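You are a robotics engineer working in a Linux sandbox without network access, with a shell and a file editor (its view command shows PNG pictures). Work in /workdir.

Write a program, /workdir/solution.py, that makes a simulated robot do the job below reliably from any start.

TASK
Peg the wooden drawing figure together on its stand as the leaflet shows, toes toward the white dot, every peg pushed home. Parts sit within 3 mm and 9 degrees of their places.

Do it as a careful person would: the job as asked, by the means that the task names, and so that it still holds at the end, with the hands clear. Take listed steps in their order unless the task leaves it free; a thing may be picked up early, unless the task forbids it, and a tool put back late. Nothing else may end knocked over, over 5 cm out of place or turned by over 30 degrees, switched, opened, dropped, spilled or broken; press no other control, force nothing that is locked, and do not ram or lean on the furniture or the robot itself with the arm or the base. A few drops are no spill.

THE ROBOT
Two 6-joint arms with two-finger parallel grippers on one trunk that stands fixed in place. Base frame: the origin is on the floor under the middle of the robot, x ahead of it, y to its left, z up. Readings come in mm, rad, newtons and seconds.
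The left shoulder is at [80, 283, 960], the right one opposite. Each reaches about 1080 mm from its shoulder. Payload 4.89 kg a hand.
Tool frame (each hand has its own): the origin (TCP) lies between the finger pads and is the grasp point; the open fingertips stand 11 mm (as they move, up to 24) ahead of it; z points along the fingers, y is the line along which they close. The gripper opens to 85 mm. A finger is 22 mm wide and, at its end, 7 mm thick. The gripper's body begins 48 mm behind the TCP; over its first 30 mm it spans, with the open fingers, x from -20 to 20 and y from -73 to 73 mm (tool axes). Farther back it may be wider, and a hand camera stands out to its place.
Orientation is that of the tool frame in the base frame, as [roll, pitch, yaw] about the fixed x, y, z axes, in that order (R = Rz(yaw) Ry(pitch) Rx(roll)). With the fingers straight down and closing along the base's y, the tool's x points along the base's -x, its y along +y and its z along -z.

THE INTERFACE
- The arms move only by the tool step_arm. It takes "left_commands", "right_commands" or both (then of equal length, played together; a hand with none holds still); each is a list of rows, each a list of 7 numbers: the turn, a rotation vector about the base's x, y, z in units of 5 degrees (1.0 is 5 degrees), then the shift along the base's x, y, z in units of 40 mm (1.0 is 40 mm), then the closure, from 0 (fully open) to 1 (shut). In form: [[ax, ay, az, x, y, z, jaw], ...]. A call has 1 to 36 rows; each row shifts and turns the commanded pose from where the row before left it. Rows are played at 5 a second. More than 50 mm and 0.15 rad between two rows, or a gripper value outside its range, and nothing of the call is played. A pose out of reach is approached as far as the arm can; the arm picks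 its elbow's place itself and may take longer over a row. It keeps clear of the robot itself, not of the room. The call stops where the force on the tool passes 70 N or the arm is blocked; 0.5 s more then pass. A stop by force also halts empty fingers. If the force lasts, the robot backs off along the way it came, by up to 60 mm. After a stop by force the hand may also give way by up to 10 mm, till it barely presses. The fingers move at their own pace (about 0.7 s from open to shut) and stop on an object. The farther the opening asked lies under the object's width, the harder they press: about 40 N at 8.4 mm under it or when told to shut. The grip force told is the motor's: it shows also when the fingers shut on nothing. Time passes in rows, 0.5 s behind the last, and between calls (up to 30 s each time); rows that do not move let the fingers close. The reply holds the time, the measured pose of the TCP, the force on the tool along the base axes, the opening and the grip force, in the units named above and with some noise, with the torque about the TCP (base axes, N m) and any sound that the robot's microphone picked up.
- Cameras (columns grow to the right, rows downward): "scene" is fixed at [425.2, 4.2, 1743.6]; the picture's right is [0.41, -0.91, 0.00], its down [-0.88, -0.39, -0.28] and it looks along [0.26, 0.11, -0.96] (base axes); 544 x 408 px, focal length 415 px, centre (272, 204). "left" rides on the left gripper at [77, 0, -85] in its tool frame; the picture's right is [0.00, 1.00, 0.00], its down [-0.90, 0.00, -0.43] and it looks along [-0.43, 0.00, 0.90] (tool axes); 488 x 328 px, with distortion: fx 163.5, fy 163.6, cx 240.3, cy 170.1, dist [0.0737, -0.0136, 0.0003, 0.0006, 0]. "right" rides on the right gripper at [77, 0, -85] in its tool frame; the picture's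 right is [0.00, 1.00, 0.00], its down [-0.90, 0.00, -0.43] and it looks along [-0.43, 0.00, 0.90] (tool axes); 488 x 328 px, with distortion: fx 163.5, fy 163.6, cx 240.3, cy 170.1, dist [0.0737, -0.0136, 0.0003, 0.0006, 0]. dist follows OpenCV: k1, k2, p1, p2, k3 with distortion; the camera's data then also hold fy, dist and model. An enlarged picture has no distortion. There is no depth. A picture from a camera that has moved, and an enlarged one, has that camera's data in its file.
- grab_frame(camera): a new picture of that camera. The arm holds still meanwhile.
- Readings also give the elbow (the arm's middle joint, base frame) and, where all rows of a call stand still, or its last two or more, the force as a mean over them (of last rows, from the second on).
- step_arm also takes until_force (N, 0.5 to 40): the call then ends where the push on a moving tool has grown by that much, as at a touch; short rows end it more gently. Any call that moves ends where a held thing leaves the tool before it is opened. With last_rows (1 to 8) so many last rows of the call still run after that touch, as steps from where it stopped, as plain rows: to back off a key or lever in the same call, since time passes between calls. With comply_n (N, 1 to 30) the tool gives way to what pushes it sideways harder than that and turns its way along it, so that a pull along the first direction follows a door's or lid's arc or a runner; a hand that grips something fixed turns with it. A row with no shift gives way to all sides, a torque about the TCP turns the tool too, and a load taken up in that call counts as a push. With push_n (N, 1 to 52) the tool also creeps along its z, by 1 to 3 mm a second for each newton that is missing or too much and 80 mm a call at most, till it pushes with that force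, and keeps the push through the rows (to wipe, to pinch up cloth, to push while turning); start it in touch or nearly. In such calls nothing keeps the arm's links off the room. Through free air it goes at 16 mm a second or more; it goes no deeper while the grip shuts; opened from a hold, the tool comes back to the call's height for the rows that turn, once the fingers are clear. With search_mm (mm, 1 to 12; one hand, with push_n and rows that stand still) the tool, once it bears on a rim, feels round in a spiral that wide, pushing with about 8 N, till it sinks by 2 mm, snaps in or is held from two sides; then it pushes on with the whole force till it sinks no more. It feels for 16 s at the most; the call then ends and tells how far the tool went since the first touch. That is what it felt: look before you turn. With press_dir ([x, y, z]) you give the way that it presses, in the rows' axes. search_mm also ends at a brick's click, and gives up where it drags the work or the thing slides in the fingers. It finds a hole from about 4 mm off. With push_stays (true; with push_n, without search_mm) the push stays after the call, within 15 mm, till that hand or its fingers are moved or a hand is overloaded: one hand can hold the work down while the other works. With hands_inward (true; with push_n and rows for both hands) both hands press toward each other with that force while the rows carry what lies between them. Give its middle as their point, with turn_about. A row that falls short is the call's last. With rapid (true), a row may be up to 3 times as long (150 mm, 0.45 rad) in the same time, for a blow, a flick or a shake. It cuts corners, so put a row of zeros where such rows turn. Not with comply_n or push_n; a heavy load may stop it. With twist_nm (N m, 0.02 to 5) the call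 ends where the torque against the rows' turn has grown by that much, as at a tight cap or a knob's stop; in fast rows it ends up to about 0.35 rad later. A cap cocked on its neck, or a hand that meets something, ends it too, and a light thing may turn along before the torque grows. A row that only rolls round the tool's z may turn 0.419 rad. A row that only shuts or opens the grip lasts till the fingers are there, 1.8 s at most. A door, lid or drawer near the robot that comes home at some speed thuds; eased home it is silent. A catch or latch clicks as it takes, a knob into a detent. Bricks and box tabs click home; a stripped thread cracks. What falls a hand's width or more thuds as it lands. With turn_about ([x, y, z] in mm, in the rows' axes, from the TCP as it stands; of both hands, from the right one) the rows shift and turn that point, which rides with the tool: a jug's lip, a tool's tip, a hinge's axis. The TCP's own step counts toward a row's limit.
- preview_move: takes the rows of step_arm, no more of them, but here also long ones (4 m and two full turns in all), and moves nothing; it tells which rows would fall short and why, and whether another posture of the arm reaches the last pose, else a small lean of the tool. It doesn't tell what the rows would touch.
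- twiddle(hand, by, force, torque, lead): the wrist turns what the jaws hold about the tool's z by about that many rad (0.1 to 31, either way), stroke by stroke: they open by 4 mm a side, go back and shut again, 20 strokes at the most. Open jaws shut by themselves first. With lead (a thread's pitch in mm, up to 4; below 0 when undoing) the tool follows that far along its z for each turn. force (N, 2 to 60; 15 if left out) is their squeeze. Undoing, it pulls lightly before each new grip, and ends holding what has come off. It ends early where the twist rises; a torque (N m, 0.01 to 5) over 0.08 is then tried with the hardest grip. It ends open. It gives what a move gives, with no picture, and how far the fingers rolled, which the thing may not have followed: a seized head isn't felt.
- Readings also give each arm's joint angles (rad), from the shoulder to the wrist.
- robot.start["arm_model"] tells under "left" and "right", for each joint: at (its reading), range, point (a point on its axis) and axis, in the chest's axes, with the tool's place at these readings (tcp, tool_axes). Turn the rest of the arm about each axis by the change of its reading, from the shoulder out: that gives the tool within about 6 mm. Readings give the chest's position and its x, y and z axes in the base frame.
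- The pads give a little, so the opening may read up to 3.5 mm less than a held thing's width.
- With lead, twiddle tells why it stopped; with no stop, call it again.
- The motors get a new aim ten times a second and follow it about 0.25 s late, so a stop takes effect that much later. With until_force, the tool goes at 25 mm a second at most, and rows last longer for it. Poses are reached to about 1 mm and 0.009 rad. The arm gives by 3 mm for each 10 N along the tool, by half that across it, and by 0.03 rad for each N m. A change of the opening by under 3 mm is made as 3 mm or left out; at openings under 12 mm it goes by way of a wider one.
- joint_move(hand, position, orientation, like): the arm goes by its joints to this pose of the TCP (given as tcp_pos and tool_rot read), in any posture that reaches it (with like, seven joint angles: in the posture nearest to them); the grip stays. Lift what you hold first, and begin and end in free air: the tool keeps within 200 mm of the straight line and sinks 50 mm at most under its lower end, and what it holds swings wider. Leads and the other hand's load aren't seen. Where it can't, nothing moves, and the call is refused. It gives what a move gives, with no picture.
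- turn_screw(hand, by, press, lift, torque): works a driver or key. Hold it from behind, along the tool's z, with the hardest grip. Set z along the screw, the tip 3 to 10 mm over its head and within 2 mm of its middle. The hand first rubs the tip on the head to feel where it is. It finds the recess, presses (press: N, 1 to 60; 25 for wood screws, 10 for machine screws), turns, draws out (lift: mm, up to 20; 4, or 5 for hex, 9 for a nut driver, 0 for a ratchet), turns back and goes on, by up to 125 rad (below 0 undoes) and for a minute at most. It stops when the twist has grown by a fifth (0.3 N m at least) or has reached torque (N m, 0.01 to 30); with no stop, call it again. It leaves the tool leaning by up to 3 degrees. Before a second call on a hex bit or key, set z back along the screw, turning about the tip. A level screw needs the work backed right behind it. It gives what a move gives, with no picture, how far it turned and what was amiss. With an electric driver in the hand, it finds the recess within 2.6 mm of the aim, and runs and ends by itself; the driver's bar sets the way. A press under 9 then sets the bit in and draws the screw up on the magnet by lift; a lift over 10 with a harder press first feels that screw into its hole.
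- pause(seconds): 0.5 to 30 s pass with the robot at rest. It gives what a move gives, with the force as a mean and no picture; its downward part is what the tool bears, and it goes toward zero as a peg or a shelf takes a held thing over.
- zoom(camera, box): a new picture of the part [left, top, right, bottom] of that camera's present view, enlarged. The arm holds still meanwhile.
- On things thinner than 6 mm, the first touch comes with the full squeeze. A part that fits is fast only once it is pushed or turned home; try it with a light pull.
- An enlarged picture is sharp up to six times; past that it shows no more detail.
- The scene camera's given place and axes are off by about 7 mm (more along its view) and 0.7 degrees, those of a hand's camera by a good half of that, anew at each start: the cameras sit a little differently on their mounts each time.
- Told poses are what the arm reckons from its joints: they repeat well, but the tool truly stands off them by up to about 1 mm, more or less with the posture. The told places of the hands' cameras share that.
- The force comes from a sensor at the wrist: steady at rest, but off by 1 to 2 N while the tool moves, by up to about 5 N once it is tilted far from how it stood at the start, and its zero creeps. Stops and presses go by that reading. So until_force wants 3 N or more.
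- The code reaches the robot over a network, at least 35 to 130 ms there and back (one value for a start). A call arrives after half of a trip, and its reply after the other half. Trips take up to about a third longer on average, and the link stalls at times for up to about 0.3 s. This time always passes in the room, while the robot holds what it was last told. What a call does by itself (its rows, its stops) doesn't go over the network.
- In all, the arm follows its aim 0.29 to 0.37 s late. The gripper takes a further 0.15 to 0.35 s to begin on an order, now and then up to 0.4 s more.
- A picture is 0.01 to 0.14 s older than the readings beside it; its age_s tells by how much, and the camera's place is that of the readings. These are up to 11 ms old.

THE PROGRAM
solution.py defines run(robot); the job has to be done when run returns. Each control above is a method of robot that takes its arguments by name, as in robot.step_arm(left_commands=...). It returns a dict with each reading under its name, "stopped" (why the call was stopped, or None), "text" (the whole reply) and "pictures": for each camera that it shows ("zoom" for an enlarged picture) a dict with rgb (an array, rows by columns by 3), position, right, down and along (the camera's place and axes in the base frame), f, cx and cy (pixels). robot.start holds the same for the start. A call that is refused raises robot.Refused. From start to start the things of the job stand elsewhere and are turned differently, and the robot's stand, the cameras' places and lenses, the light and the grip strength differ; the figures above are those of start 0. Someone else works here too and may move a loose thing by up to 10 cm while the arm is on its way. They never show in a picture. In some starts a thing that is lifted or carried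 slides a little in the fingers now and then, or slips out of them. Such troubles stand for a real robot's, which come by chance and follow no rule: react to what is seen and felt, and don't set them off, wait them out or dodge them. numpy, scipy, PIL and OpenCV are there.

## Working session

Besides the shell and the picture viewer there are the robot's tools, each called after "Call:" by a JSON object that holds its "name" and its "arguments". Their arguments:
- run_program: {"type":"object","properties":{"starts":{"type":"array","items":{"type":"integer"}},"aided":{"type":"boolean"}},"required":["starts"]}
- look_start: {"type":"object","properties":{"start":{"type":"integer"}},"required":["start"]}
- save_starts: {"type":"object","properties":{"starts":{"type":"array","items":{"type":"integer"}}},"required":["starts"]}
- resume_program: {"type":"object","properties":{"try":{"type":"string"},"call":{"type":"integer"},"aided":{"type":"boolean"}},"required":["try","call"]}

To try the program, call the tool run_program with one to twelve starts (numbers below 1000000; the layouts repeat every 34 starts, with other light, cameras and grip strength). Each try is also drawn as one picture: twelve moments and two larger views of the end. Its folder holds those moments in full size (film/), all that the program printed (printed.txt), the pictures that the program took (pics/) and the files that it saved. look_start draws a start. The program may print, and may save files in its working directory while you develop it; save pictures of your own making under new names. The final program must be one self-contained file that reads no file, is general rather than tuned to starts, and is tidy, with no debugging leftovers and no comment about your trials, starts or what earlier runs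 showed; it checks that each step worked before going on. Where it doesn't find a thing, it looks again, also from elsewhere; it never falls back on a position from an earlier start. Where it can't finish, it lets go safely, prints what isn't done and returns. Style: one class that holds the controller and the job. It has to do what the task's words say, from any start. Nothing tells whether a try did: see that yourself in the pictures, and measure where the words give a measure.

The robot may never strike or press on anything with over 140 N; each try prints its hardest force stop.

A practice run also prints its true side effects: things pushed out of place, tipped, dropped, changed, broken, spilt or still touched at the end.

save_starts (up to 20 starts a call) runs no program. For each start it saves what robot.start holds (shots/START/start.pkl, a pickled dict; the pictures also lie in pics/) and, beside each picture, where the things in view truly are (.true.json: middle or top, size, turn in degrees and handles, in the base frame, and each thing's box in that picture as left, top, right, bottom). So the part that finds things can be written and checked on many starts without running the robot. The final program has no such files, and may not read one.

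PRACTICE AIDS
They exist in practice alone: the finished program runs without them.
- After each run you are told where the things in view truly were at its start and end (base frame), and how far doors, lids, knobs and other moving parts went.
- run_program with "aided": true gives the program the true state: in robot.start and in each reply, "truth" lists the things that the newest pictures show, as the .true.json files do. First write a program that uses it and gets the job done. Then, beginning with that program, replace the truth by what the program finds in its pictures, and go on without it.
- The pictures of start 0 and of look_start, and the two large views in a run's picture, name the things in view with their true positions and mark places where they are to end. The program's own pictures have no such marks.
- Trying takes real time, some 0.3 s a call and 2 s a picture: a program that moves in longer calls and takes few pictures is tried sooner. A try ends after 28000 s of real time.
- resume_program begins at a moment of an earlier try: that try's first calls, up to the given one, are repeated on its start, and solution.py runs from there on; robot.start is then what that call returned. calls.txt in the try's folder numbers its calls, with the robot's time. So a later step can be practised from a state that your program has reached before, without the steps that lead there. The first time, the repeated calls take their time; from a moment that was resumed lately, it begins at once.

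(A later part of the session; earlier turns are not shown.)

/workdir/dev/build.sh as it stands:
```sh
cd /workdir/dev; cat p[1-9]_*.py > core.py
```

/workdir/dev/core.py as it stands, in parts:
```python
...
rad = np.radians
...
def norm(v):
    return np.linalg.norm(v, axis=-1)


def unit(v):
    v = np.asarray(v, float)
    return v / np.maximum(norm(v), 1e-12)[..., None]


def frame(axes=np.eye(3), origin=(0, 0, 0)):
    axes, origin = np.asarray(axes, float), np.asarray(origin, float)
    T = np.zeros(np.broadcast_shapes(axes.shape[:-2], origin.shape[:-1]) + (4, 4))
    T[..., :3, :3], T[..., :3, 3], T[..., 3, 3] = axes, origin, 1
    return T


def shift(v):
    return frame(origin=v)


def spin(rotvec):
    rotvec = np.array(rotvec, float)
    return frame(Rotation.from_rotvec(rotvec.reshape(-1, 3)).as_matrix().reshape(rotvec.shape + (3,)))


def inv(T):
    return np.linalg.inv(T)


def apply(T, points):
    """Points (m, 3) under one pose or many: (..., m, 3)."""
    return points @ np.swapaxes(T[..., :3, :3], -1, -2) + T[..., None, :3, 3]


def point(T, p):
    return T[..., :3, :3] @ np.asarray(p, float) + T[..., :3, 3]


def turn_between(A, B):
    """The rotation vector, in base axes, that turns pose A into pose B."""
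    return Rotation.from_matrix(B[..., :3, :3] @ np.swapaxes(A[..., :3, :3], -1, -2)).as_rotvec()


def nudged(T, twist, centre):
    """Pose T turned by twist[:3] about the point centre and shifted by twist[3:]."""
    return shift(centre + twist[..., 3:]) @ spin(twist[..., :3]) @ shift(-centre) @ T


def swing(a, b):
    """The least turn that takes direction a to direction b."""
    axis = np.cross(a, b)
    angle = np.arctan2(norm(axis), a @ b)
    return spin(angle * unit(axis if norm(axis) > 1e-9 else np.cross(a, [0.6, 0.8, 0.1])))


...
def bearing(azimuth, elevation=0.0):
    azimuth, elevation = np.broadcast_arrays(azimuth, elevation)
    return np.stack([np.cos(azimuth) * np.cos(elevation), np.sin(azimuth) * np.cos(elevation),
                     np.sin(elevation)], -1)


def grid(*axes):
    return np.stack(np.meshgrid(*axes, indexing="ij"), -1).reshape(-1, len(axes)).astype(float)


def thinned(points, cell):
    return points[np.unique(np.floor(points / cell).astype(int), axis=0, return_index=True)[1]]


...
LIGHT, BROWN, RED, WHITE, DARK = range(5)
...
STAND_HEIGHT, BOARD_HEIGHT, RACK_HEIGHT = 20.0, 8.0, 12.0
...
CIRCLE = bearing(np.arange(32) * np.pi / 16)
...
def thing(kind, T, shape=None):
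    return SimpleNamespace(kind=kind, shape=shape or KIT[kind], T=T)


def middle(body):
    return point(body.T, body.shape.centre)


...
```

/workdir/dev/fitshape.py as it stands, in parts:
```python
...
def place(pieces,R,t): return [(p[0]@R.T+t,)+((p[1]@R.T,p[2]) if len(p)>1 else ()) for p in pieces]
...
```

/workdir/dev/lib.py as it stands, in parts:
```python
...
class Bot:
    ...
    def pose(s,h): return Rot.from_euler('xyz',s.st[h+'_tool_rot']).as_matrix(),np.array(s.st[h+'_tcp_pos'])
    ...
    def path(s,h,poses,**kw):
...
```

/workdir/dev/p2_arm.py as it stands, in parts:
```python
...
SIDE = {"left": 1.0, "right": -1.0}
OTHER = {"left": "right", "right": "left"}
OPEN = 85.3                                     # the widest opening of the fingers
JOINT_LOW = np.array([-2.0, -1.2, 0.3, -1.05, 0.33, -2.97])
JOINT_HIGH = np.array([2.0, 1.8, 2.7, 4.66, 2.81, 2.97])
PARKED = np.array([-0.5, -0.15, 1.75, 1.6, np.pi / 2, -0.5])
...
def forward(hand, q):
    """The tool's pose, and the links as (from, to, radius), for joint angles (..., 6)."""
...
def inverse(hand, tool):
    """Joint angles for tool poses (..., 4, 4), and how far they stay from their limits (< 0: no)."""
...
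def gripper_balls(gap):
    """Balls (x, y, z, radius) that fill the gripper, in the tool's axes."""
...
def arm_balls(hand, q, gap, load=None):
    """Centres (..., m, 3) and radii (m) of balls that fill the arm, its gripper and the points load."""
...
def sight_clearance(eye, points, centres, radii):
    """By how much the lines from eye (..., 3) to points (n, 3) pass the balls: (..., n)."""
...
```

View /workdir/pics/m1.png

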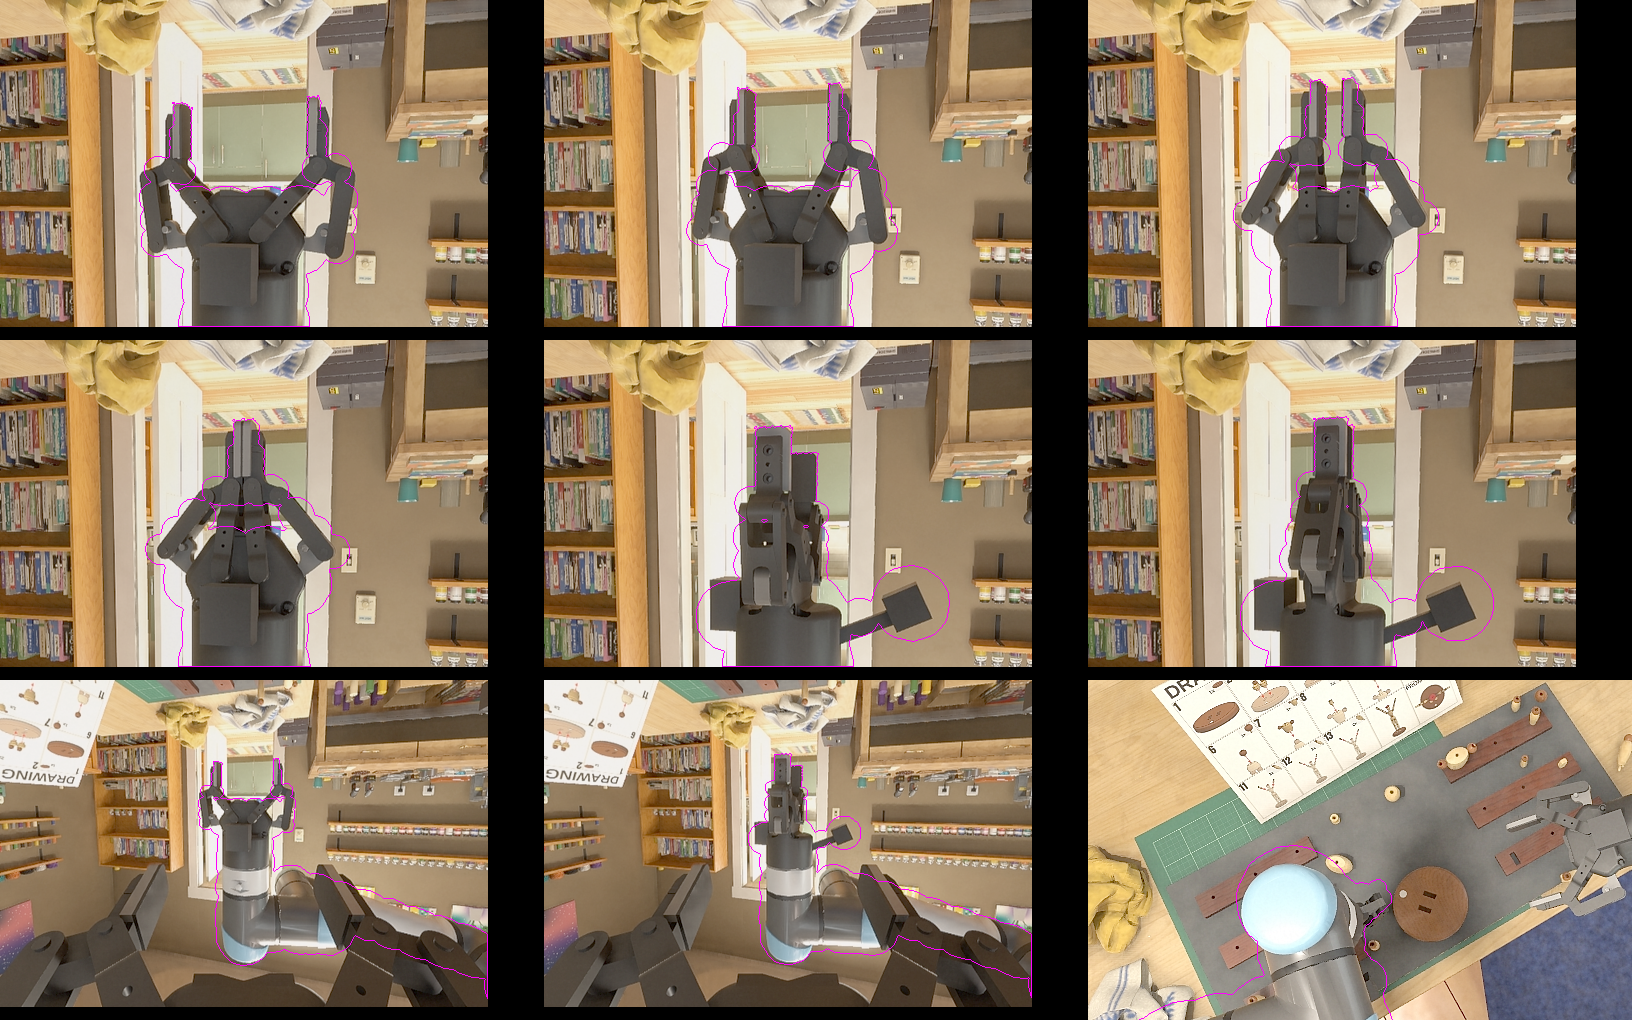

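```bash
cd /workdir; cat > dev/p3_vision.py <<'EOF'
# ---------------------------------------------------------------- seeing

def project(view, points):
    local = (points - view.T[:3, 3]) @ view.T[:3, :3]
    return local[..., :2] / np.maximum(local[..., 2:], 1) * view.f + view.centre


def pixels_per_mm(view, p):
    return view.f / max((p - view.T[:3, 3]) @ view.T[:3, 2], 1)


def sample(image, pixels):
    pixels = pixels.astype(np.float32)
    return cv2.remap(image, pixels[..., 0], pixels[..., 1], cv2.INTER_LINEAR).astype(np.float32)


def plan_of(view, image, corner, size, height, cell):
    """The image as it falls on the level plane at height; rows run along x from corner, columns along y."""
    K = np.array([[view.f, 0, view.centre[0]], [0, view.f, view.centre[1]], [0, 0, 1]])
    H = K @ view.T[:3, :3].T @ np.stack([cell * Y, cell * X, np.append(corner, height) - view.T[:3, 3]], 1)
    plan = cv2.warpPerspective(image, H, (int(size[1]), int(size[0])), flags=cv2.INTER_LINEAR | cv2.WARP_INVERSE_MAP)
    plan[H[2, 0] * np.arange(size[1]) + H[2, 1] * np.arange(size[0])[:, None] + H[2, 2] < 1] = 0
    return plan


def ramp(value, none, full):
    return np.clip((value - none) / (full - none), 0, 1)


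def tints(colours):
    """Logarithms of red over green and of green over blue."""
    logs = np.log(np.asarray(colours, np.float32) + 4)
    return logs[..., 0] - logs[..., 1], logs[..., 1] - logs[..., 2]


def looks_like(colours, paint):
    """How well colours go with a paint, from 0 to 1."""
    redness, yellowness = tints(colours)
    if paint == LIGHT:
        glare = ramp(colours[..., 1], 215, 245)
        return ramp(yellowness + 0.15 * glare, 0.14, 0.27) * ramp(redness - 0.45 * yellowness, 0.27, 0.15)
    if paint == BROWN:
        return ramp(redness - 0.3 * yellowness, 0.15, 0.27) * ramp(yellowness - 0.3 * redness, -0.02, 0.1)
    return ramp(redness, 0.55, 0.8) * ramp(yellowness, 0.4, 0.25)


def hidden(points, eye, body, spare=None):
    """Which points the body hides from eye, its piece number spare left out."""
    back = inv(body.T)
    eye, rays = point(back, eye), (points - eye) @ back[:3, :3].T
    gone = np.zeros(len(points), bool)
    for k, piece in enumerate(body.shape.pieces):
        if k == spare or piece.facing is not None:
            continue
        near = ~gone & (norm(np.cross(unit(rays), piece.centre - eye)) < piece.radius)
        if near.any():
            rates = rays[near] @ piece.planes[:, :3].T + 1e-12
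            crossings = -(piece.planes[:, :3] @ eye + piece.planes[:, 3] - 0.05) / rates
            enter = np.where(rates < 0, crossings, 0).max(1)
            gone[near] = enter < np.where(rates > 0, crossings, 1).min(1, initial=1)
    return gone


def outline(body, view, others=(), spacing=3.5):
    """Points on the body's visible outlines, with their outward normals in the picture."""
    eye, rows = view.T[:3, 3], []
    if pixels_per_mm(view, middle(body)) > view.f / 25:
        return None
    for k, piece in enumerate(body.shape.pieces):
        corners = apply(body.T, piece.points)
        pixels = project(view, corners)
        a = cv2.convexHull(pixels.astype(np.float32), returnPoints=False)[:, 0]
        b = np.roll(a, -1)
        lengths = norm(pixels[b] - pixels[a]) + 1e-9
        run = np.cumsum(lengths)
        count = int(np.clip(run[-1] / spacing, 8, 160))
        at = (np.arange(count) + 0.5) * run[-1] / count
        side = np.searchsorted(run, at)
        a, b, share = a[side], b[side], ((run[side] - at) / lengths[side])[:, None]
        points = corners[a] * share + corners[b] * (1 - share)
        normals = unit((pixels[b] - pixels[a])[:, ::-1] * [1, -1])
        keep = sample(view.free, project(view, points)[None])[0] > 0.99
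        if piece.facing is not None:
            keep &= (piece.facing[a] @ body.T[:3, :3].T * unit(eye - points)).sum(1) > 0.15
            keep &= (piece.facing.mean(0) @ body.T[:3, :3].T * unit(eye - points)).sum(1) > 0.2
        if keep.any():
            keep[keep] = ~hidden(points[keep], eye, body, k if piece.facing is None else piece.owner)
        rows.append(np.c_[points, normals, np.tile([piece.paint, run[-1] / count, k], (count, 1))][keep])
    rows = np.concatenate(rows)
    sight = unit(middle(body) - eye)
    for other in others:
        width = other.shape.radius + body.shape.radius
        if other is not body and len(rows) and norm(np.cross(middle(other) - eye, sight)) < 1.3 * width:
            rows = rows[~hidden(rows[:, :3], eye, other)]
    if len(rows) < 3:
        return None
    scale = pixels_per_mm(view, middle(body))
    return SimpleNamespace(points=rows[:, :3], normals=rows[:, 3:5], paints=rows[:, 5].astype(int),
                           lengths=rows[:, 6] / scale, pieces=rows[:, 7].astype(int), scale=scale)


def find_edges(view, rim, reach):
    """For each outline point: how many pixels outward the likeliest edge lies, and how good it is."""
    span = max(reach * rim.scale, 1.5)
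    per_pixel = 2 if span < 10 else 1
    count = int(np.ceil((span + 2.5) * per_pixel))
    offsets = np.arange(-count, count + 1) / per_pixel
    pixels = project(view, rim.points)[:, None] + offsets[:, None] * rim.normals[:, None]
    tangents = rim.normals[:, None, ::-1] * [1, -1]
    colours = sum(sample(view.image, pixels + t * tangents) for t in (-1, 0, 1)) / 3
    change = colours[:, 3 * per_pixel:-per_pixel] - colours[:, per_pixel:-3 * per_pixel]
    inner, outer = colours[:, :-4 * per_pixel], colours[:, 4 * per_pixel:]
    offsets = offsets[2 * per_pixel:-2 * per_pixel]
    steep = norm(change)
    contrast = steep / (norm(inner + outer) / 2 + 40)
    score = contrast / (contrast + 0.1) * ramp(contrast, 0.015, 0.05)
    for paint in np.unique(rim.paints):
        rows = rim.paints == paint
        if paint in (DARK, WHITE):
            score[rows] *= (change[rows].sum(-1) > 0) == (paint == DARK)
        else:
            score[rows] *= (0.15 + 0.85 * looks_like(inner[rows], paint)) * (1 - 0.35 * looks_like(outer[rows], paint))
    score *= sample(view.free, pixels[:, 2 * per_pixel:-2 * per_pixel]) > 0.99
    score[:, 1:-1] *= (steep[:, 1:-1] >= steep[:, 2:]) & (steep[:, 1:-1] >= steep[:, :-2])
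    best = 1 + (score * np.exp(-0.5 * (offsets / span) ** 2))[:, 1:-1].argmax(1)
    rows = np.arange(len(best))
    before, peak, after = steep[rows, best - 1], steep[rows, best], steep[rows, best + 1]
    between = np.clip((after - before) / np.maximum(2 * peak - before - after, 1e-3) / 2, -0.5, 0.5)
    return offsets[best] + between / per_pixel, score[rows, best]


def leeway(turns, shifts, axes=np.eye(3)):
    """The weights of a prior that lets a pose turn (degrees) and shift (mm) so much about given axes."""
    blocks = np.kron(np.eye(2), axes)
    return blocks @ np.diag(np.r_[rad(np.ones(3) * turns), np.ones(3) * shifts] ** -2.0) @ blocks.T


def fit(groups, views, reaches, others=(), mounts=()):
    """Moves bodies, and cameras on their mounts, till the outlines lie on the edges in the pictures.

    groups: (bodies that move as one, leeway); mounts: (views that share an error, leeway in camera axes).
    """
    everything = [body for bodies, _ in groups for body in bodies]
    everything += [other for other in others if not any(other is body for body in everything)]
    size = 6 * (len(groups) + len(mounts))
    prior, total = np.zeros((size, size)), np.zeros(size)
    for k, (_, weights) in enumerate([*groups, *mounts]):
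        prior[6 * k:6 * k + 6, 6 * k:6 * k + 6] = weights
    for reach in reaches:
        centres = [middle(bodies[0]) for bodies, _ in groups]
        slopes, misses, weights, widths = [], [], [], []
        for (k, (bodies, _)), view in itertools.product(enumerate(groups), views):
            for body in bodies:
                rim = outline(body, view, everything)
                if rim is None:
                    continue
                offsets, quality = find_edges(view, rim, reach)
                local = (rim.points - view.T[:3, 3]) @ view.T[:3, :3]
                push = np.c_[rim.normals, -(rim.normals * local[:, :2]).sum(1) / local[:, 2]] * view.f / local[:, 2:]
                outward = push @ view.T[:3, :3].T
                slope = np.zeros((len(local), size))
                slope[:, 6 * k:6 * k + 6] = np.c_[np.cross(rim.points - centres[k], outward), outward]
                for m, (mounted, _) in enumerate(mounts, len(groups)):
                    if any(view is one for one in mounted):
                        slope[:, 6 * m:6 * m + 6] = -np.c_[np.cross(local, push), push]
                slopes.append(slope)
                misses.append(offsets)
                weights.append(quality * rim.lengths / (1 + (0.3 * rim.scale) ** 2) / 3)
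                widths.append(np.full(len(local), max(0.4 * reach * rim.scale, 0.8)))
        if not slopes:
            return
        slopes, misses, weights, widths = map(np.concatenate, (slopes, misses, weights, widths))
        step = np.zeros(size)
        for slack in (3, 2, 1.4, 1, 1, 1):
            trusted = slopes.T * weights / (1 + ((slopes @ step - misses) / (widths * slack)) ** 2) ** 2
            step = np.linalg.solve(trusted @ slopes + prior, trusted @ misses - prior @ total)
        total += step
        twists = step.reshape(-1, 6)
        for (bodies, _), centre, twist in zip(groups, centres, twists):
            for body in bodies:
                body.T = nudged(body.T, twist, centre)
        for (mounted, _), twist in zip(mounts, twists[len(groups):]):
            for view in mounted:
                view.T = view.T @ nudged(np.eye(4), twist, np.zeros(3))


def evidence(body, views, others=(), within=0.35):
    """Per view: the length of the body's outline that lies on a fitting edge, and that is in sight."""
    found = np.zeros((len(views), 2))
    for k, view in enumerate(views):
        rim = outline(body, view, others)
        if rim is not None:
            width = max(within * rim.scale, 1.0)
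            offsets, quality = find_edges(view, rim, 2 * width / rim.scale)
            found[k] = rim.lengths @ (ramp(quality, 0.08, 0.35) * ramp(np.abs(offsets), 1.5 * width, 0.5 * width)), rim.lengths.sum()
    return found


def match(body, views, others=(), within=0.35):
    """The share of the body's outline that the pictures bear out."""
    met, seen = evidence(body, views, others, within).sum(0)
    return met / (seen + 5)


def find_stand(view, region, height, cell=2.0):
    """The stand where the picture shows a brown disc with a white dot, or None."""
    size = ((region[1] - region[0]) / cell).astype(int)
    plan = plan_of(view, view.image, region[0], size, height, cell).astype(np.float32)
    free = (plan_of(view, view.free, region[0], size, height, cell) > 0).astype(np.float32)
    redness = np.clip(tints(plan)[0], 0, 0.45) * free
    radii = norm(grid(*[np.arange(-40, 41) * cell] * 2)).reshape(81, 81)
    means, shares = [], []
    for mask in (radii < 55, (radii > 66) & (radii < 80)):
        kernel = (mask / mask.sum()).astype(np.float32)
        shares.append(cv2.filter2D(free, -1, kernel, borderType=cv2.BORDER_CONSTANT))
        means.append(cv2.filter2D(redness, -1, kernel, borderType=cv2.BORDER_CONSTANT) / (shares[-1] + 0.02))
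    score = (means[0] - means[1]) * (shares[0] > 0.6) * (shares[1] > 0.4)
    if score.max() < 0.12:
        return None
    centre = np.array(np.unravel_index(score.argmax(), score.shape))
    angles = rad(np.arange(0, 360, 2))
    ring = centre + 48 / cell * bearing(angles)[:, :2]
    blue = cv2.GaussianBlur(plan[..., 2], (0, 0), 3 / cell)
    dot = angles[sample(blue, ring[None, :, ::-1])[0].argmax()]
    stand = thing("stand", shift(np.append(region[0] + centre * cell, height)) @ spin((dot - np.pi / 2) * Z))
    fit([([stand], leeway([0.3, 0.3, 10], 15))], [view], (8, 6, 4, 3, 2, 1))
    return stand if match(stand, [view], within=0.8) > 0.45 else None


EOF
cat > dev/p5_robot.py <<'EOF'
# ---------------------------------------------------------------- the controller and the job

class Builder:
    """Finds the parts with the hands' cameras and pegs them together in the leaflet's order."""

    def __init__(self, robot):
        self.robot = robot
        self.readings = {}
        self.note(robot.start)
        self.lens = {hand: robot.start["pictures"][hand] for hand in SIDE}
        self.told_mount = {hand: inv(self.tool(hand)) @ camera_pose(self.lens[hand]) for hand in SIDE}
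        self.mount_error = {hand: np.eye(4) for hand in SIDE}
        self.gains = {hand: np.ones(3) for hand in SIDE}
        self.closure = {hand: 0.0 for hand in SIDE}
        self.held = {hand: None for hand in SIDE}       # (part, its pose in the tool's axes)
        self.random = np.random.default_rng(0)
        self.table = TABLE_GUESS
        self.floor = self.table + 110                   # keeps the arms high till the table is surveyed
        self.board = None                               # corners of the felt board: low (x, y), high (x, y)
        self.racks = []
        self.furniture = grid([REGION[1, 0] - 20], np.arange(-600, 700, 20), self.table + np.arange(0, 330, 20))
        self.stand = None
        self.figure = []                                # the stand and all that is pegged on it
        self.loose = []

    # ------------------------------------------------------------ state

    def note(self, reply):
        self.readings.update({key: value for key, value in reply.items() if key != "pictures"})
        return reply

    def tool(self, hand):
        return frame(Rotation.from_euler("xyz", self.readings[hand + "_tool_rot"]).as_matrix(),
                     self.readings[hand + "_tcp_pos"])

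    def joints(self, hand):
        return inverse(hand, self.tool(hand))[0]

    def gap(self, hand):
        return float(np.clip(self.readings[hand + "_finger_gap"], 0, OPEN))

    def mount(self, hand):
        return self.told_mount[hand] @ self.mount_error[hand]

    def load(self, hand):
        if self.held[hand] is None:
            return None
        part, seat = self.held[hand]
        return apply(seat, thinned(part.shape.skin, 7))

    def balls(self, hand):
        return arm_balls(hand, self.joints(hand), self.gap(hand), self.load(hand))

    def bodies(self):
        return self.figure + self.loose + self.racks

    # ------------------------------------------------------------ keeping clear

    def room(self, hand, without=(), extra=(), other_arm=True):
        """What the arm has to keep clear of."""
        bodies = [body for body in self.bodies() if not any(body is one for one in without)] + list(extra)
        points = np.concatenate([self.furniture] + [apply(body.T, body.shape.skin) for body in bodies])
        centres, radii = self.balls(OTHER[hand]) if other_arm else (np.zeros((0, 3)), np.zeros(0))
        return SimpleNamespace(tree=cKDTree(points), top=points[:, 2].max(), centres=centres, radii=radii)

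    def floor_under(self, points):
        if self.board is None:
            return np.full(points.shape[:-1], self.floor)
        on_board = ((points[..., :2] > self.board[0] - 3) & (points[..., :2] < self.board[1] + 3)).all(-1)
        return self.floor + BOARD_HEIGHT * on_board

    def clearance(self, hand, q, gap, room, load=None, enough=30.0):
        """The least distance, up to enough, between the arm at joint angles (n, 6) and the room."""
        if len(q) > 200:
            return np.concatenate([self.clearance(hand, q[k:k + 200], gap, room, load, enough)
                                   for k in range(0, len(q), 200)])
        centres, radii = arm_balls(hand, q, gap, load)
        gaps = centres[..., 2] - self.floor_under(centres) - radii
        for low, high in ((0, 6), (6, 27), (27, 70)):
            chosen = (radii > low) & (radii <= high)
            distances = room.tree.query(centres[:, chosen], distance_upper_bound=high + enough)[0]
            gaps[:, chosen] = np.minimum(gaps[:, chosen], distances - radii[chosen])
        least = np.minimum(gaps.min(1), enough)
        coarse = radii > 5
        least = np.minimum(least, ball_gaps(centres[:, coarse], radii[coarse], room.centres, room.radii) - 6)
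        wrist = (radii > 20) & (radii < 46)
        forearm = radii == 52
        own = norm(centres[:, wrist, None] - centres[:, None, forearm]) - radii[wrist, None] - 52
        return np.minimum(least, 4 * own.min((1, 2)))

    def route(self, hand, goal, room):
        """Joint angles to pass through on a free way to the joint angles goal, or None."""
        start, gap, load = self.joints(hand), self.gap(hand), self.load(hand)
        ends = np.stack([start, goal])
        at_ends = self.clearance(hand, ends, gap, room, load)
        tips = forward(hand, ends)[0][:, :3, 3]

        def free_part(a, b):
            """How far from a toward b the way is free, and whether that is all of it."""
            steps = int(np.abs(b - a) @ [900, 900, 600, 350, 280, 120] / 14) + 2
            q = np.linspace(a, b, steps)[1:]
            away = norm(forward(hand, q)[0][:, None, :3, 3] - tips)
            needed = np.minimum((at_ends - 1.5 + 0.12 * away).min(1), 24)
            blocked = self.clearance(hand, q, gap, room, load) < needed
            return (q[blocked.argmax() - 2] if blocked.argmax() > 1 else None, False) if blocked.any() else (b, True)

        if free_part(start, goal)[1]:
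            return [goal]
        trees = [[[start]], [[goal]]]
        for attempt in range(240):
            growing, waiting = trees[attempt % 2], trees[1 - attempt % 2]
            base = forward(hand, growing[self.random.integers(len(growing))][-1])[0]
            away = unit(Z - base[:3, 2] - 0.3 * X + self.random.normal(0, 0.1 + attempt / 80, 3))
            target, slack = inverse(hand, shift(away * self.random.uniform(50, 160)) @ base)
            if slack < 0 or attempt % 10 > 7:
                share = self.random.uniform(0, 1, 6)
                target = np.clip(0.5 * (start * share + goal * (1 - share) + PARKED)
                                 + self.random.normal(0, 0.4, 6), JOINT_LOW, JOINT_HIGH)
            branch = min(growing, key=lambda way: norm(way[-1] - target))
            reached, _ = free_part(branch[-1], target)
            if reached is None:
                continue
            growing.append(branch + [reached])
            for branch in sorted(waiting, key=lambda way: norm(way[-1] - reached))[:2]:
                if free_part(reached, branch[-1])[1]:
                    way = (growing[-1] + branch[::-1])[::-1 if attempt % 2 else 1]
                    short = [0]
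                    while short[-1] < len(way) - 1:
                        short.append(next((k for k in range(len(way) - 1, short[-1] + 1, -1)
                                           if free_part(way[short[-1]], way[k])[1]), short[-1] + 1))
                    return [way[k] for k in short[1:]]
        return None

    # ------------------------------------------------------------ moving

    def play(self, hand, poses, **options):
        """Takes the tool through the poses, one row each; tells why it stopped early, or None."""
        poses = np.concatenate([self.tool(hand)[None], poses])
        rows = np.c_[turn_between(poses[:-1], poses[1:]) / rad(5), np.diff(poses[:, :3, 3], axis=0) / 40,
                     np.full(len(poses) - 1, self.closure[hand])]
        for first in range(0, len(rows), 36):
            reply = self.note(self.robot.step_arm(**{hand + "_commands": rows[first:first + 36].tolist()}, **options))
            if reply["stopped"]:
                return reply["stopped"]
        return None

    def line(self, hand, goal, step=20.0, **options):
        """Moves the tool straight to goal, by step mm a row at most."""
        start = self.tool(hand)
        twist = np.r_[turn_between(start, goal), goal[:3, 3] - start[:3, 3]]
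        count = int(max(norm(twist[:3]) / 0.1, norm(twist[3:]) / step)) + 1
        return self.play(hand, nudged(start, np.linspace(0, 1, count + 1)[1:, None] * twist, start[:3, 3]), **options)

    def travel(self, hand, goal):
        """Moves the arm round all that is known to the joint angles goal, parking the other if need be."""
        way = self.route(hand, goal, self.room(hand))
        if way is None and self.held[OTHER[hand]] is None and norm(self.joints(OTHER[hand]) - PARKED) > 0.1:
            self.travel(OTHER[hand], PARKED)
            way = self.route(hand, goal, self.room(hand))
        if way is None:
            raise Setback(f"no free way for the {hand} arm")
        for stop in way:
            start = self.joints(hand)
            fine = forward(hand, np.linspace(start, stop, 41))[0]
            pace = max(norm(turn_between(fine[:-1], fine[1:])).max() / 0.14,
                       norm(np.diff(fine[:, :3, 3], axis=0)).max() / 46, np.abs(stop - start).max() / 40 / 0.17)
            stopped = self.play(hand, forward(hand, np.linspace(start, stop, int(40 * pace) + 2)[1:])[0])
            if stopped:
                raise Setback(f"the {hand} arm was stopped on its way: {stopped}")

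    def set_fingers(self, hand, opening):
        self.closure[hand] = float(np.clip(1 - opening / OPEN, 0, 1))
        self.play(hand, self.tool(hand)[None])

    def rest(self, seconds=0.5):
        self.note(self.robot.pause(seconds=seconds))

    # ------------------------------------------------------------ looking

    def photo(self, hand, points, zoom=6.0, most=1):
        """One picture of the points, put together from up to most enlarged ones."""
        lens = self.lens[hand]
        size = np.array(lens["rgb"].shape[1::-1], float)
        local = apply(inv(self.tool(hand) @ self.mount(hand)), points)
        rays = np.clip(local[:, :2] / np.maximum(local[:, 2:], 1), -FIELD, FIELD)
        low, high = rays.min(0), rays.max(0)
        while True:
            window = size / lens["f"] / zoom
            counts = np.ceil((high - low) / window / 0.95).clip(1).astype(int)
            if counts.prod() <= most or zoom <= 1:
                break
            zoom = max(zoom / 1.04, 1)
        tiles = []
        for index in grid(*map(np.arange, counts)):
            centre = (low + high) / 2 + (index - (counts - 1) / 2) * window * 0.95
            corners = centre + window * grid((-0.5, 0.5), (-0.5, 0.5))
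            squares = (corners ** 2).sum(1, keepdims=True).clip(0, 3)
            corners = corners * (1 + lens["dist"][0] * squares + lens["dist"][1] * squares ** 2)
            corners = corners * lens["f"] + [lens["cx"], lens["cy"]]
            box = np.r_[corners.min(0).clip(0, size - 20), corners.max(0).clip(20, size)]
            tiles.append(self.robot.zoom(camera=hand, box=box.tolist())["pictures"]["zoom"])
        view = stitch(tiles, self.gains[hand])
        view.hand, view.tool = hand, view.T @ inv(self.told_mount[hand])
        view.T = view.T @ self.mount_error[hand]
        for arm in SIDE:
            blank_out(view, *arm_balls(arm, self.joints(arm), self.gap(arm)))
        return view

    def vantages(self, hand, eyes, costs, targets, aside=(0,), gap=OPEN):
        """Reachable tool poses with the camera at one of the eyes and the targets in view, the best first."""
        ways = grid((-8, 8, 22), aside, np.arange(0, 360, 30))
        looks = unit(np.c_[-np.tan(rad(ways[:, 0])), np.tan(rad(ways[:, 1])), np.ones(len(ways))])
        leans = np.stack([spin(rad(roll) * Z) @ swing(look, Z) for look, roll in zip(looks, ways[:, 2])])
        sights = np.stack([swing(Z, unit(unit(targets - eye).mean(0))) for eye in eyes])
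        tools = (shift(eyes) @ sights)[:, None] @ leans @ shift(-self.mount(hand)[:3, 3])
        seen = self.in_view(hand, tools[:1].reshape(-1, 4, 4) if len(targets) < 20 else tools.reshape(-1, 4, 4), targets, gap)
        costs = (costs[:, None] + 4 * (1 - seen.mean(1).reshape(-1, len(ways)))).ravel()
        q, slack = inverse(hand, tools.reshape(-1, 4, 4))
        costs = costs + 0.12 * np.abs(q - self.joints(hand)).max(1) + 0.3 * ramp(slack, 0.3, 0)
        order = np.argsort(costs)
        return q[order[slack[order] > 0.02]], costs[order[slack[order] > 0.02]]

    def in_view(self, hand, tools, targets, gap):
        """Which targets the hand's camera sees past its own gripper, for each tool pose."""
        mount, balls = self.mount(hand), gripper_balls(gap)
        balls = balls[(balls[:, 3] > 3) & (balls[:, 2] > -100)]
        local = apply(inv(tools), targets).reshape(-1, 3)
        rays = apply(inv(mount), local)
        seen = (np.abs(rays[:, :2]) < 0.97 * FIELD * rays[:, 2:]).all(1)
        seen[seen] = sight_clearance(mount[:3, 3], local[seen], balls[balls[:, 0] < 40, :3], balls[balls[:, 0] < 40, 3]) > 1
        return seen.reshape(len(tools), -1)

    def go_to_first(self, hand, choices, margin=18.0):
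        """Travels to the first of the joint angles that is clear of everything; False if there is none."""
        room, failures = self.room(hand), 0
        for first in range(0, min(len(choices), 1500), 50):
            batch = choices[first:first + 50]
            for q in batch[self.clearance(hand, batch, self.gap(hand), room, self.load(hand)) > margin][:2]:
                try:
                    self.travel(hand, q)
                    self.rest()
                    return True
                except Setback:
                    failures += 1
                    if failures > 2:
                        return False
        return False

    # ------------------------------------------------------------ finding the stand, calibrating

    def locate_stand(self):
        """Looks for the stand from above the table's near edge, from ever other places."""
        targets = grid(np.linspace(*REGION[:, 0], 5), np.linspace(-300, 300, 7), [self.table])
        for hand, x, y in itertools.chain(*[[("left", x, y), ("right", x, -y)]
                                            for x, y in ((560, 90), (700, 250), (640, 0))]):
            eye = np.array([[x, y, self.table + 370.0]])
            if self.go_to_first(hand, self.vantages(hand, eye, np.zeros(1), targets + y * Y)[0]):
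                view = self.photo(hand, targets + y * Y, 1.8, 2)
                stand = find_stand(view, REGION, self.table + BOARD_HEIGHT + STAND_HEIGHT)
                if stand is not None:
                    return stand
            self.travel(hand, PARKED)
        raise Setback("the stand was not found")

    def calibrate(self):
        """Finds the stand and, from many views of it, how each camera truly sits on its hand."""
        guess = self.locate_stand().T[:3, 3]
        around = np.stack([guess[:2] - 100, guess[:2] + 100])
        targets = guess + 78 * CIRCLE[::4]
        views, stands = [], []
        for hand in sorted(SIDE, key=lambda one: -norm(self.joints(one) - PARKED)):
            for azimuth, elevation, distance, roll in CALIBRATION_VIEWS:
                s = SIDE[hand]
                spread = grid((-15, 0, 15), (-8, 0, 8))
                eyes = guess + distance * bearing(rad(s * azimuth + spread[:, 0]), rad(elevation + spread[:, 1]))
                q, costs = self.vantages(hand, eyes, norm(spread) / 100, targets)
                if self.go_to_first(hand, q[np.argsort(costs + 0.6 * np.abs(q[:, 5] - rad(roll)))]):
                    view = self.photo(hand, targets)
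                    stand = find_stand(view, around, guess[2])
                    if stand is not None:
                        views.append(view)
                        stands.append(stand)
            self.travel(hand, PARKED)
        by_hand = {hand: [view for view in views if view.hand == hand] for hand in SIDE}
        if min(map(len, by_hand.values())) < 4:
            raise Setback("too few clear views of the stand")
        system = np.concatenate([np.c_[np.eye(3), -view.T[:3, :3] * (view.hand == "left"),
                                       -view.T[:3, :3] * (view.hand == "right")] for view in views])
        rough = np.linalg.lstsq(system, np.concatenate([stand.T[:3, 3] for stand in stands]), rcond=None)[0]
        for view in views:
            view.T = view.T @ shift(rough[3:6] if view.hand == "left" else rough[6:])
        toes = np.median([stand.T[:2, 1] for stand in stands], 0)
        self.stand = thing("stand", shift(rough[:3]) @ spin(np.arctan2(-toes[0], toes[1]) * Z))
        fit([([self.stand], leeway([0.01, 0.01, 5], 5))], views, (4, 3, 2, 1.5, 1, 1),
            mounts=[(by_hand[hand], leeway(0.5, 5)) for hand in SIDE])
        if match(self.stand, views, within=1.0) < 0.55:
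            raise Setback("the views of the stand do not agree")
        felt = self.stand.T[:3, 3] - STAND_HEIGHT * Z + 72 * CIRCLE
        for hand, seen in by_hand.items():
            self.mount_error[hand] = inv(seen[0].tool @ self.told_mount[hand]) @ seen[0].T
            colours = np.concatenate([sample(view.image, project(view, felt)[None])[0] for view in seen]) + 1
            grey = np.median(colours / colours.mean(1, keepdims=True), 0)
            self.gains[hand] = np.clip(1 / grey, 0.75, 1.33)
        self.figure = [self.stand]
        self.table = self.stand.T[2, 3] - STAND_HEIGHT - BOARD_HEIGHT
        return views

    # ------------------------------------------------------------ surveying

    def scan(self, stations, region):
        """Pictures of the region's part of the table from each station (hand, x, y, height)."""
        spots = grid(*[np.linspace(low, high, int((high - low) / 60) + 2) for low, high in region.T], [self.table])
        views = []
        for hand, x, y, height in stations:
            eyes = np.array([x, y, self.table + height]) + grid((0, -40, -90), (0, -30, 30), (0, 50))
            targets = spots[norm(spots - eyes[0]) < 1.9 * height]
            if len(targets) < 2:
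                continue
            if not self.go_to_first(hand, self.vantages(hand, eyes, norm(eyes - eyes[0]) / 100, targets, (0, -20, 20))[0]):
                continue
            targets = targets[self.in_view(hand, self.tool(hand)[None], targets, self.gap(hand))[0]]
            if len(targets):
                views.append(self.photo(hand, np.r_[targets, targets + 50 * Z], 3.0, 9))
        return views
EOF
cat >> dev/p3_vision.py <<'EOF'
def camera_pose(picture):
    axes = np.stack([picture["right"], picture["down"], picture["along"]], 1)
    return frame(Rotation.from_matrix(axes).as_matrix(), picture["position"])


def stitch(tiles, gains):
    """One view out of enlarged pictures that a camera took from one place."""
    f = tiles[0]["f"]
    boxes = np.array([(np.array([(0, 0), tile["rgb"].shape[1::-1]]) - [tile["cx"], tile["cy"]]) * f / tile["f"]
                      for tile in tiles])
    corner = boxes[:, 0].min(0)
    size = tuple(np.round(boxes[:, 1].max(0) - corner).astype(int).tolist())
    image, covered = np.zeros(size[::-1] + (3,), np.uint8), np.zeros(size[::-1], np.uint8)
    for tile, box in zip(tiles, boxes):
        scale = f / tile["f"]
        warp = np.c_[np.eye(2) * scale, box[0] - corner + (scale - 1) / 2]
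        rgb = (cv2.GaussianBlur(tile["rgb"].astype(np.float32), (0, 0), 0.6) * gains + 0.5).clip(0, 255).astype(np.uint8)
        inside = cv2.warpAffine(np.full(rgb.shape[:2], 255, np.uint8), warp, size) == 255
        image[inside], covered[inside] = cv2.warpAffine(rgb, warp, size)[inside], 1
    free = cv2.erode(covered, np.ones((5, 5)), borderType=cv2.BORDER_CONSTANT, borderValue=0)
    return SimpleNamespace(T=camera_pose(tiles[0]), f=f, centre=-corner - 0.5, image=image, free=free)


def blank_out(view, centres, radii):
    """Marks what the balls hide as not free to see."""
    for centre, radius in zip(centres, radii + 0.4):
        ray = centre - view.T[:3, 3]
        if norm(ray) > radius + 15:
            ring = ray + (CIRCLE @ swing(Z, unit(ray))[:3, :3].T) * radius / np.sqrt(1 - (radius / norm(ray)) ** 2)
            ring = ring[unit(ring) @ view.T[:3, 2] > 0.1]
            if len(ring) > 2:
                polygon = cv2.convexHull(project(view, view.T[:3, 3] + ring).round().astype(np.int32))
                cv2.fillConvexPoly(view.free, polygon, 0)


EOF
cat >> dev/p2_arm.py <<'EOF'
def ball_gaps(centres, radii, fixed, fixed_radii):
    """The least gap between each set of balls (n, m, 3) and the fixed balls."""
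    keep = fixed_radii > 3
    fixed, fixed_radii = fixed[keep], fixed_radii[keep]
    squares = (centres ** 2).sum(-1)[..., None] - 2 * centres @ fixed.T + (fixed ** 2).sum(-1)
    return (np.sqrt(np.maximum(squares, 0)) - radii[:, None] - fixed_radii).min((1, 2), initial=1e3)


EOF
cat > dev/p4_survey.py <<'EOF'
# ---------------------------------------------------------------- finding loose parts

TABLE_GUESS = 730.0                             # only to aim the first pictures; it is measured then
REGION = np.array([[560.0, -560.0], [1040.0, 620.0]])   # the part of the table that the arms can work on
FIELD = np.array([1.32, 0.9])                   # tangents of half a hand camera's field of view
# Azimuth and elevation of the camera from the stand, its distance, and the roll of the wrist.
CALIBRATION_VIEWS = [(180, 75, 240, 0), (150, 75, 370, -70), (100, 50, 250, -130), (200, 45, 250, -150),
                     (150, 45, 240, -50), (110, 50, 250, 30), (180, 70, 240, 90), (215, 50, 250, 60)]
Setback = RuntimeError


EOF
cat > dev/debug.py <<'EOF'
"""dev harness: records the calls, draws overlays"""
import os, sys, time, pickle
os.environ['OMP_NUM_THREADS']=os.environ['OPENBLAS_NUM_THREADS']='1'
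import numpy as np, cv2
import core
from core import *
cv2.setNumThreads(1)
np.set_printoptions(suppress=True,precision=2,linewidth=170)
def draw(view,bodies,others=(),scale=1,crop=None,reach=None):
    im=view.image.copy(); im[view.free==0]=(im[view.free==0]*.6+[60,0,60]).astype(np.uint8)
    o=np.zeros(2)
    if crop is not None:
        c=project(view,crop[0][None])[0]; h=crop[1]*pixels_per_mm(view,crop[0]); scale=crop[2]/2/h; o=c-h
    im=cv2.warpAffine(im,np.c_[np.eye(2)*scale,-o*scale],(crop[2],crop[2]) if crop is not None else (int(im.shape[1]*scale),int(im.shape[0]*scale)),flags=cv2.INTER_CUBIC)
    for b in bodies:
        rim=outline(b,view,list(bodies)+list(others))
        if rim is None: continue
        off,ql=find_edges(view,rim,max(.7,2/rim.scale)); good=(ql>.15)&(abs(off)<max(1,.35*rim.scale))
        for p,g in zip((project(view,rim.points)-o)*scale,good): cv2.circle(im,(int(p[0]*16),int(p[1]*16)),12,(0,255,255) if g else (255,0,255),-1,cv2.LINE_AA,4)
    return im
def pack(view):
    d=dict(vars(view)); d['image']=cv2.imencode('.png',view.image)[1]; d['free']=cv2.imencode('.png',view.free)[1]; return d
def unpack(d):
    v=SimpleNamespace(**d); v.image=cv2.imdecode(d['image'],-1); v.free=cv2.imdecode(d['free'],-1); return v
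EOF
sh dev/build.sh; cat > solution.py <<'EOF'
import sys; sys.path.insert(0,'/workdir/dev')
from debug import *
def run(robot):
    t=time.time(); b=Builder(robot)
    for h in SIDE: b.travel(h,PARKED)
    cal=b.calibrate()
    print('cal',len(cal),time.time()-t,b.readings['time'],b.stand.T[:3,3],match(b.stand,cal,within=1.0))
    for h in SIDE: print(h,b.mount_error[h][:3,3],np.degrees(turn_between(np.eye(4),b.mount_error[h])),b.gains[h])
    views=[]
    for h,ys in (('left',[(560,60),(560,300),(560,540),(880,540),(880,300),(840,60)]),('right',[(560,-180),(560,-420),(880,-420),(860,-180)])):
        views+=b.scan([(h,x,y,270) for x,y in ys],REGION); b.travel(h,PARKED)
    print('scan',time.time()-t,b.readings['time'],[(v.T[:3,3].round().tolist(),v.image.shape[:2],round(v.f)) for v in views])
    pickle.dump(dict(cal=[pack(v) for v in cal],views=[pack(v) for v in views],stand=b.stand.T,gains=b.gains,table=b.table),open('survey.pkl','wb'))
EOF
```

```text
(no output)
```

Call:
{"name": "run_program", "arguments": {"starts": [5]}}

```text
start 5: the program ran to its end; ended at 153 s after 168 calls; force stops 0; side effects: none; picture: runs/007_start5/film.png
truly, at the start (base frame, mm): figure stand middle [825.0, 50.0, 748.0], turned -58.0 degrees; wooden foot middle [828.0, 178.0, 746.0], turned 83.0 degrees; wooden shin middle [690.0, 313.0, 772.0], turned -90.0 degrees; wooden thigh middle [661.0, 354.0, 747.0], turned -74.0 degrees; wooden foot middle [904.0, -81.0, 753.0], turned -27.0 degrees; wooden shin middle [880.0, -313.0, 772.0], turned -90.0 degrees; wooden thigh middle [667.0, -367.0, 747.0], turned -59.0 degrees; wooden pelvis middle [702.0, 157.0, 759.0], turned -4.0 degrees; waist ball middle [734.0, -323.0, 752.0], turned -75.0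 degrees; wooden chest middle [591.0, -336.0, 743.0], turned -180.0 degrees; wooden neck middle [705.0, -10.0, 750.0], turned -79.0 degrees; wooden head middle [616.0, -14.0, 758.0], turned 33.0 degrees; red beret middle [682.0, 94.0, 749.0], turned 43.0 degrees; wooden upper arm middle [808.0, 212.0, 764.0], turned 17.0 degrees; wooden forearm middle [845.0, 306.0, 760.0], turned 75.0 degrees; wooden hand middle [690.0, 235.0, 758.0], turned -90.0 degrees
truly, at the end (base frame, mm): figure stand middle [825.0, 50.0, 748.0], turned -58.0 degrees; wooden foot middle [828.0, 178.0, 746.0], turned 83.0 degrees; wooden shin middle [690.0, 313.0, 772.0], turned -90.0 degrees; wooden thigh middle [661.0, 354.0, 747.0], turned -74.0 degrees; wooden foot middle [904.0, -81.0, 753.0], turned -27.0 degrees; wooden shin middle [880.0, -313.0, 772.0], turned -90.0 degrees; wooden thigh middle [667.0, -367.0, 747.0], turned -59.0 degrees; wooden pelvis middle [702.0, 157.0, 759.0], turned -4.0 degrees; waist ball middle [734.0, -323.0, 752.0], turned -75.0 degrees; wooden chest middle [591.0, -336.0, 743.0], turned -180.0 degrees; wooden neck middle [705.0, -10.0, 750.0], turned -79.0 degrees; wooden head middle [616.0, -14.0, 758.0], turned 33.0 degrees; red beret middle [682.0, 94.0, 749.0], turned 43.0 degrees; wooden upper arm middle [808.0, 212.0, 764.0], turned 17.0 degrees; wooden forearm middle [845.0, 306.0, 760.0], turned 75.0 degrees; wooden hand middle [690.0, 235.0, 758.0], turned -90.0 degrees
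cal 16 70.93569231033325 89.6 [824.69  50.02 758.38] 0.9326331360951992
left [-1.76 -0.22  0.22] [-0.22  0.09 -0.26] [0.92 0.99 1.11]
right [ 1.31 -1.66  2.01] [-0.26 -0.05  0.33] [0.91 1.   1.11]
scan 145.89933896064758 153.3 [([560.0, 61.0, 1001.0], (636, 1378), 478), ([559.0, 300.0, 1000.0], (985, 1488), 517), ([561.0, 539.0, 1001.0], (907, 955), 478), ([880.0, 541.0, 1000.0], (1078, 1613), 579), ([880.0, 300.0, 1051.0], (950, 1425), 494), ([840.0, 90.0, 1049.0], (946, 1417), 492), ([559.0, -181.0, 1001.0], (634, 1324), 462), ([561.0, -419.0, 1000.0], (962, 1429), 502), ([879.0, -420.0, 1001.0], (926, 1398), 489), ([860.0, -151.0, 1050.0], (928, 1385), 480)]
```

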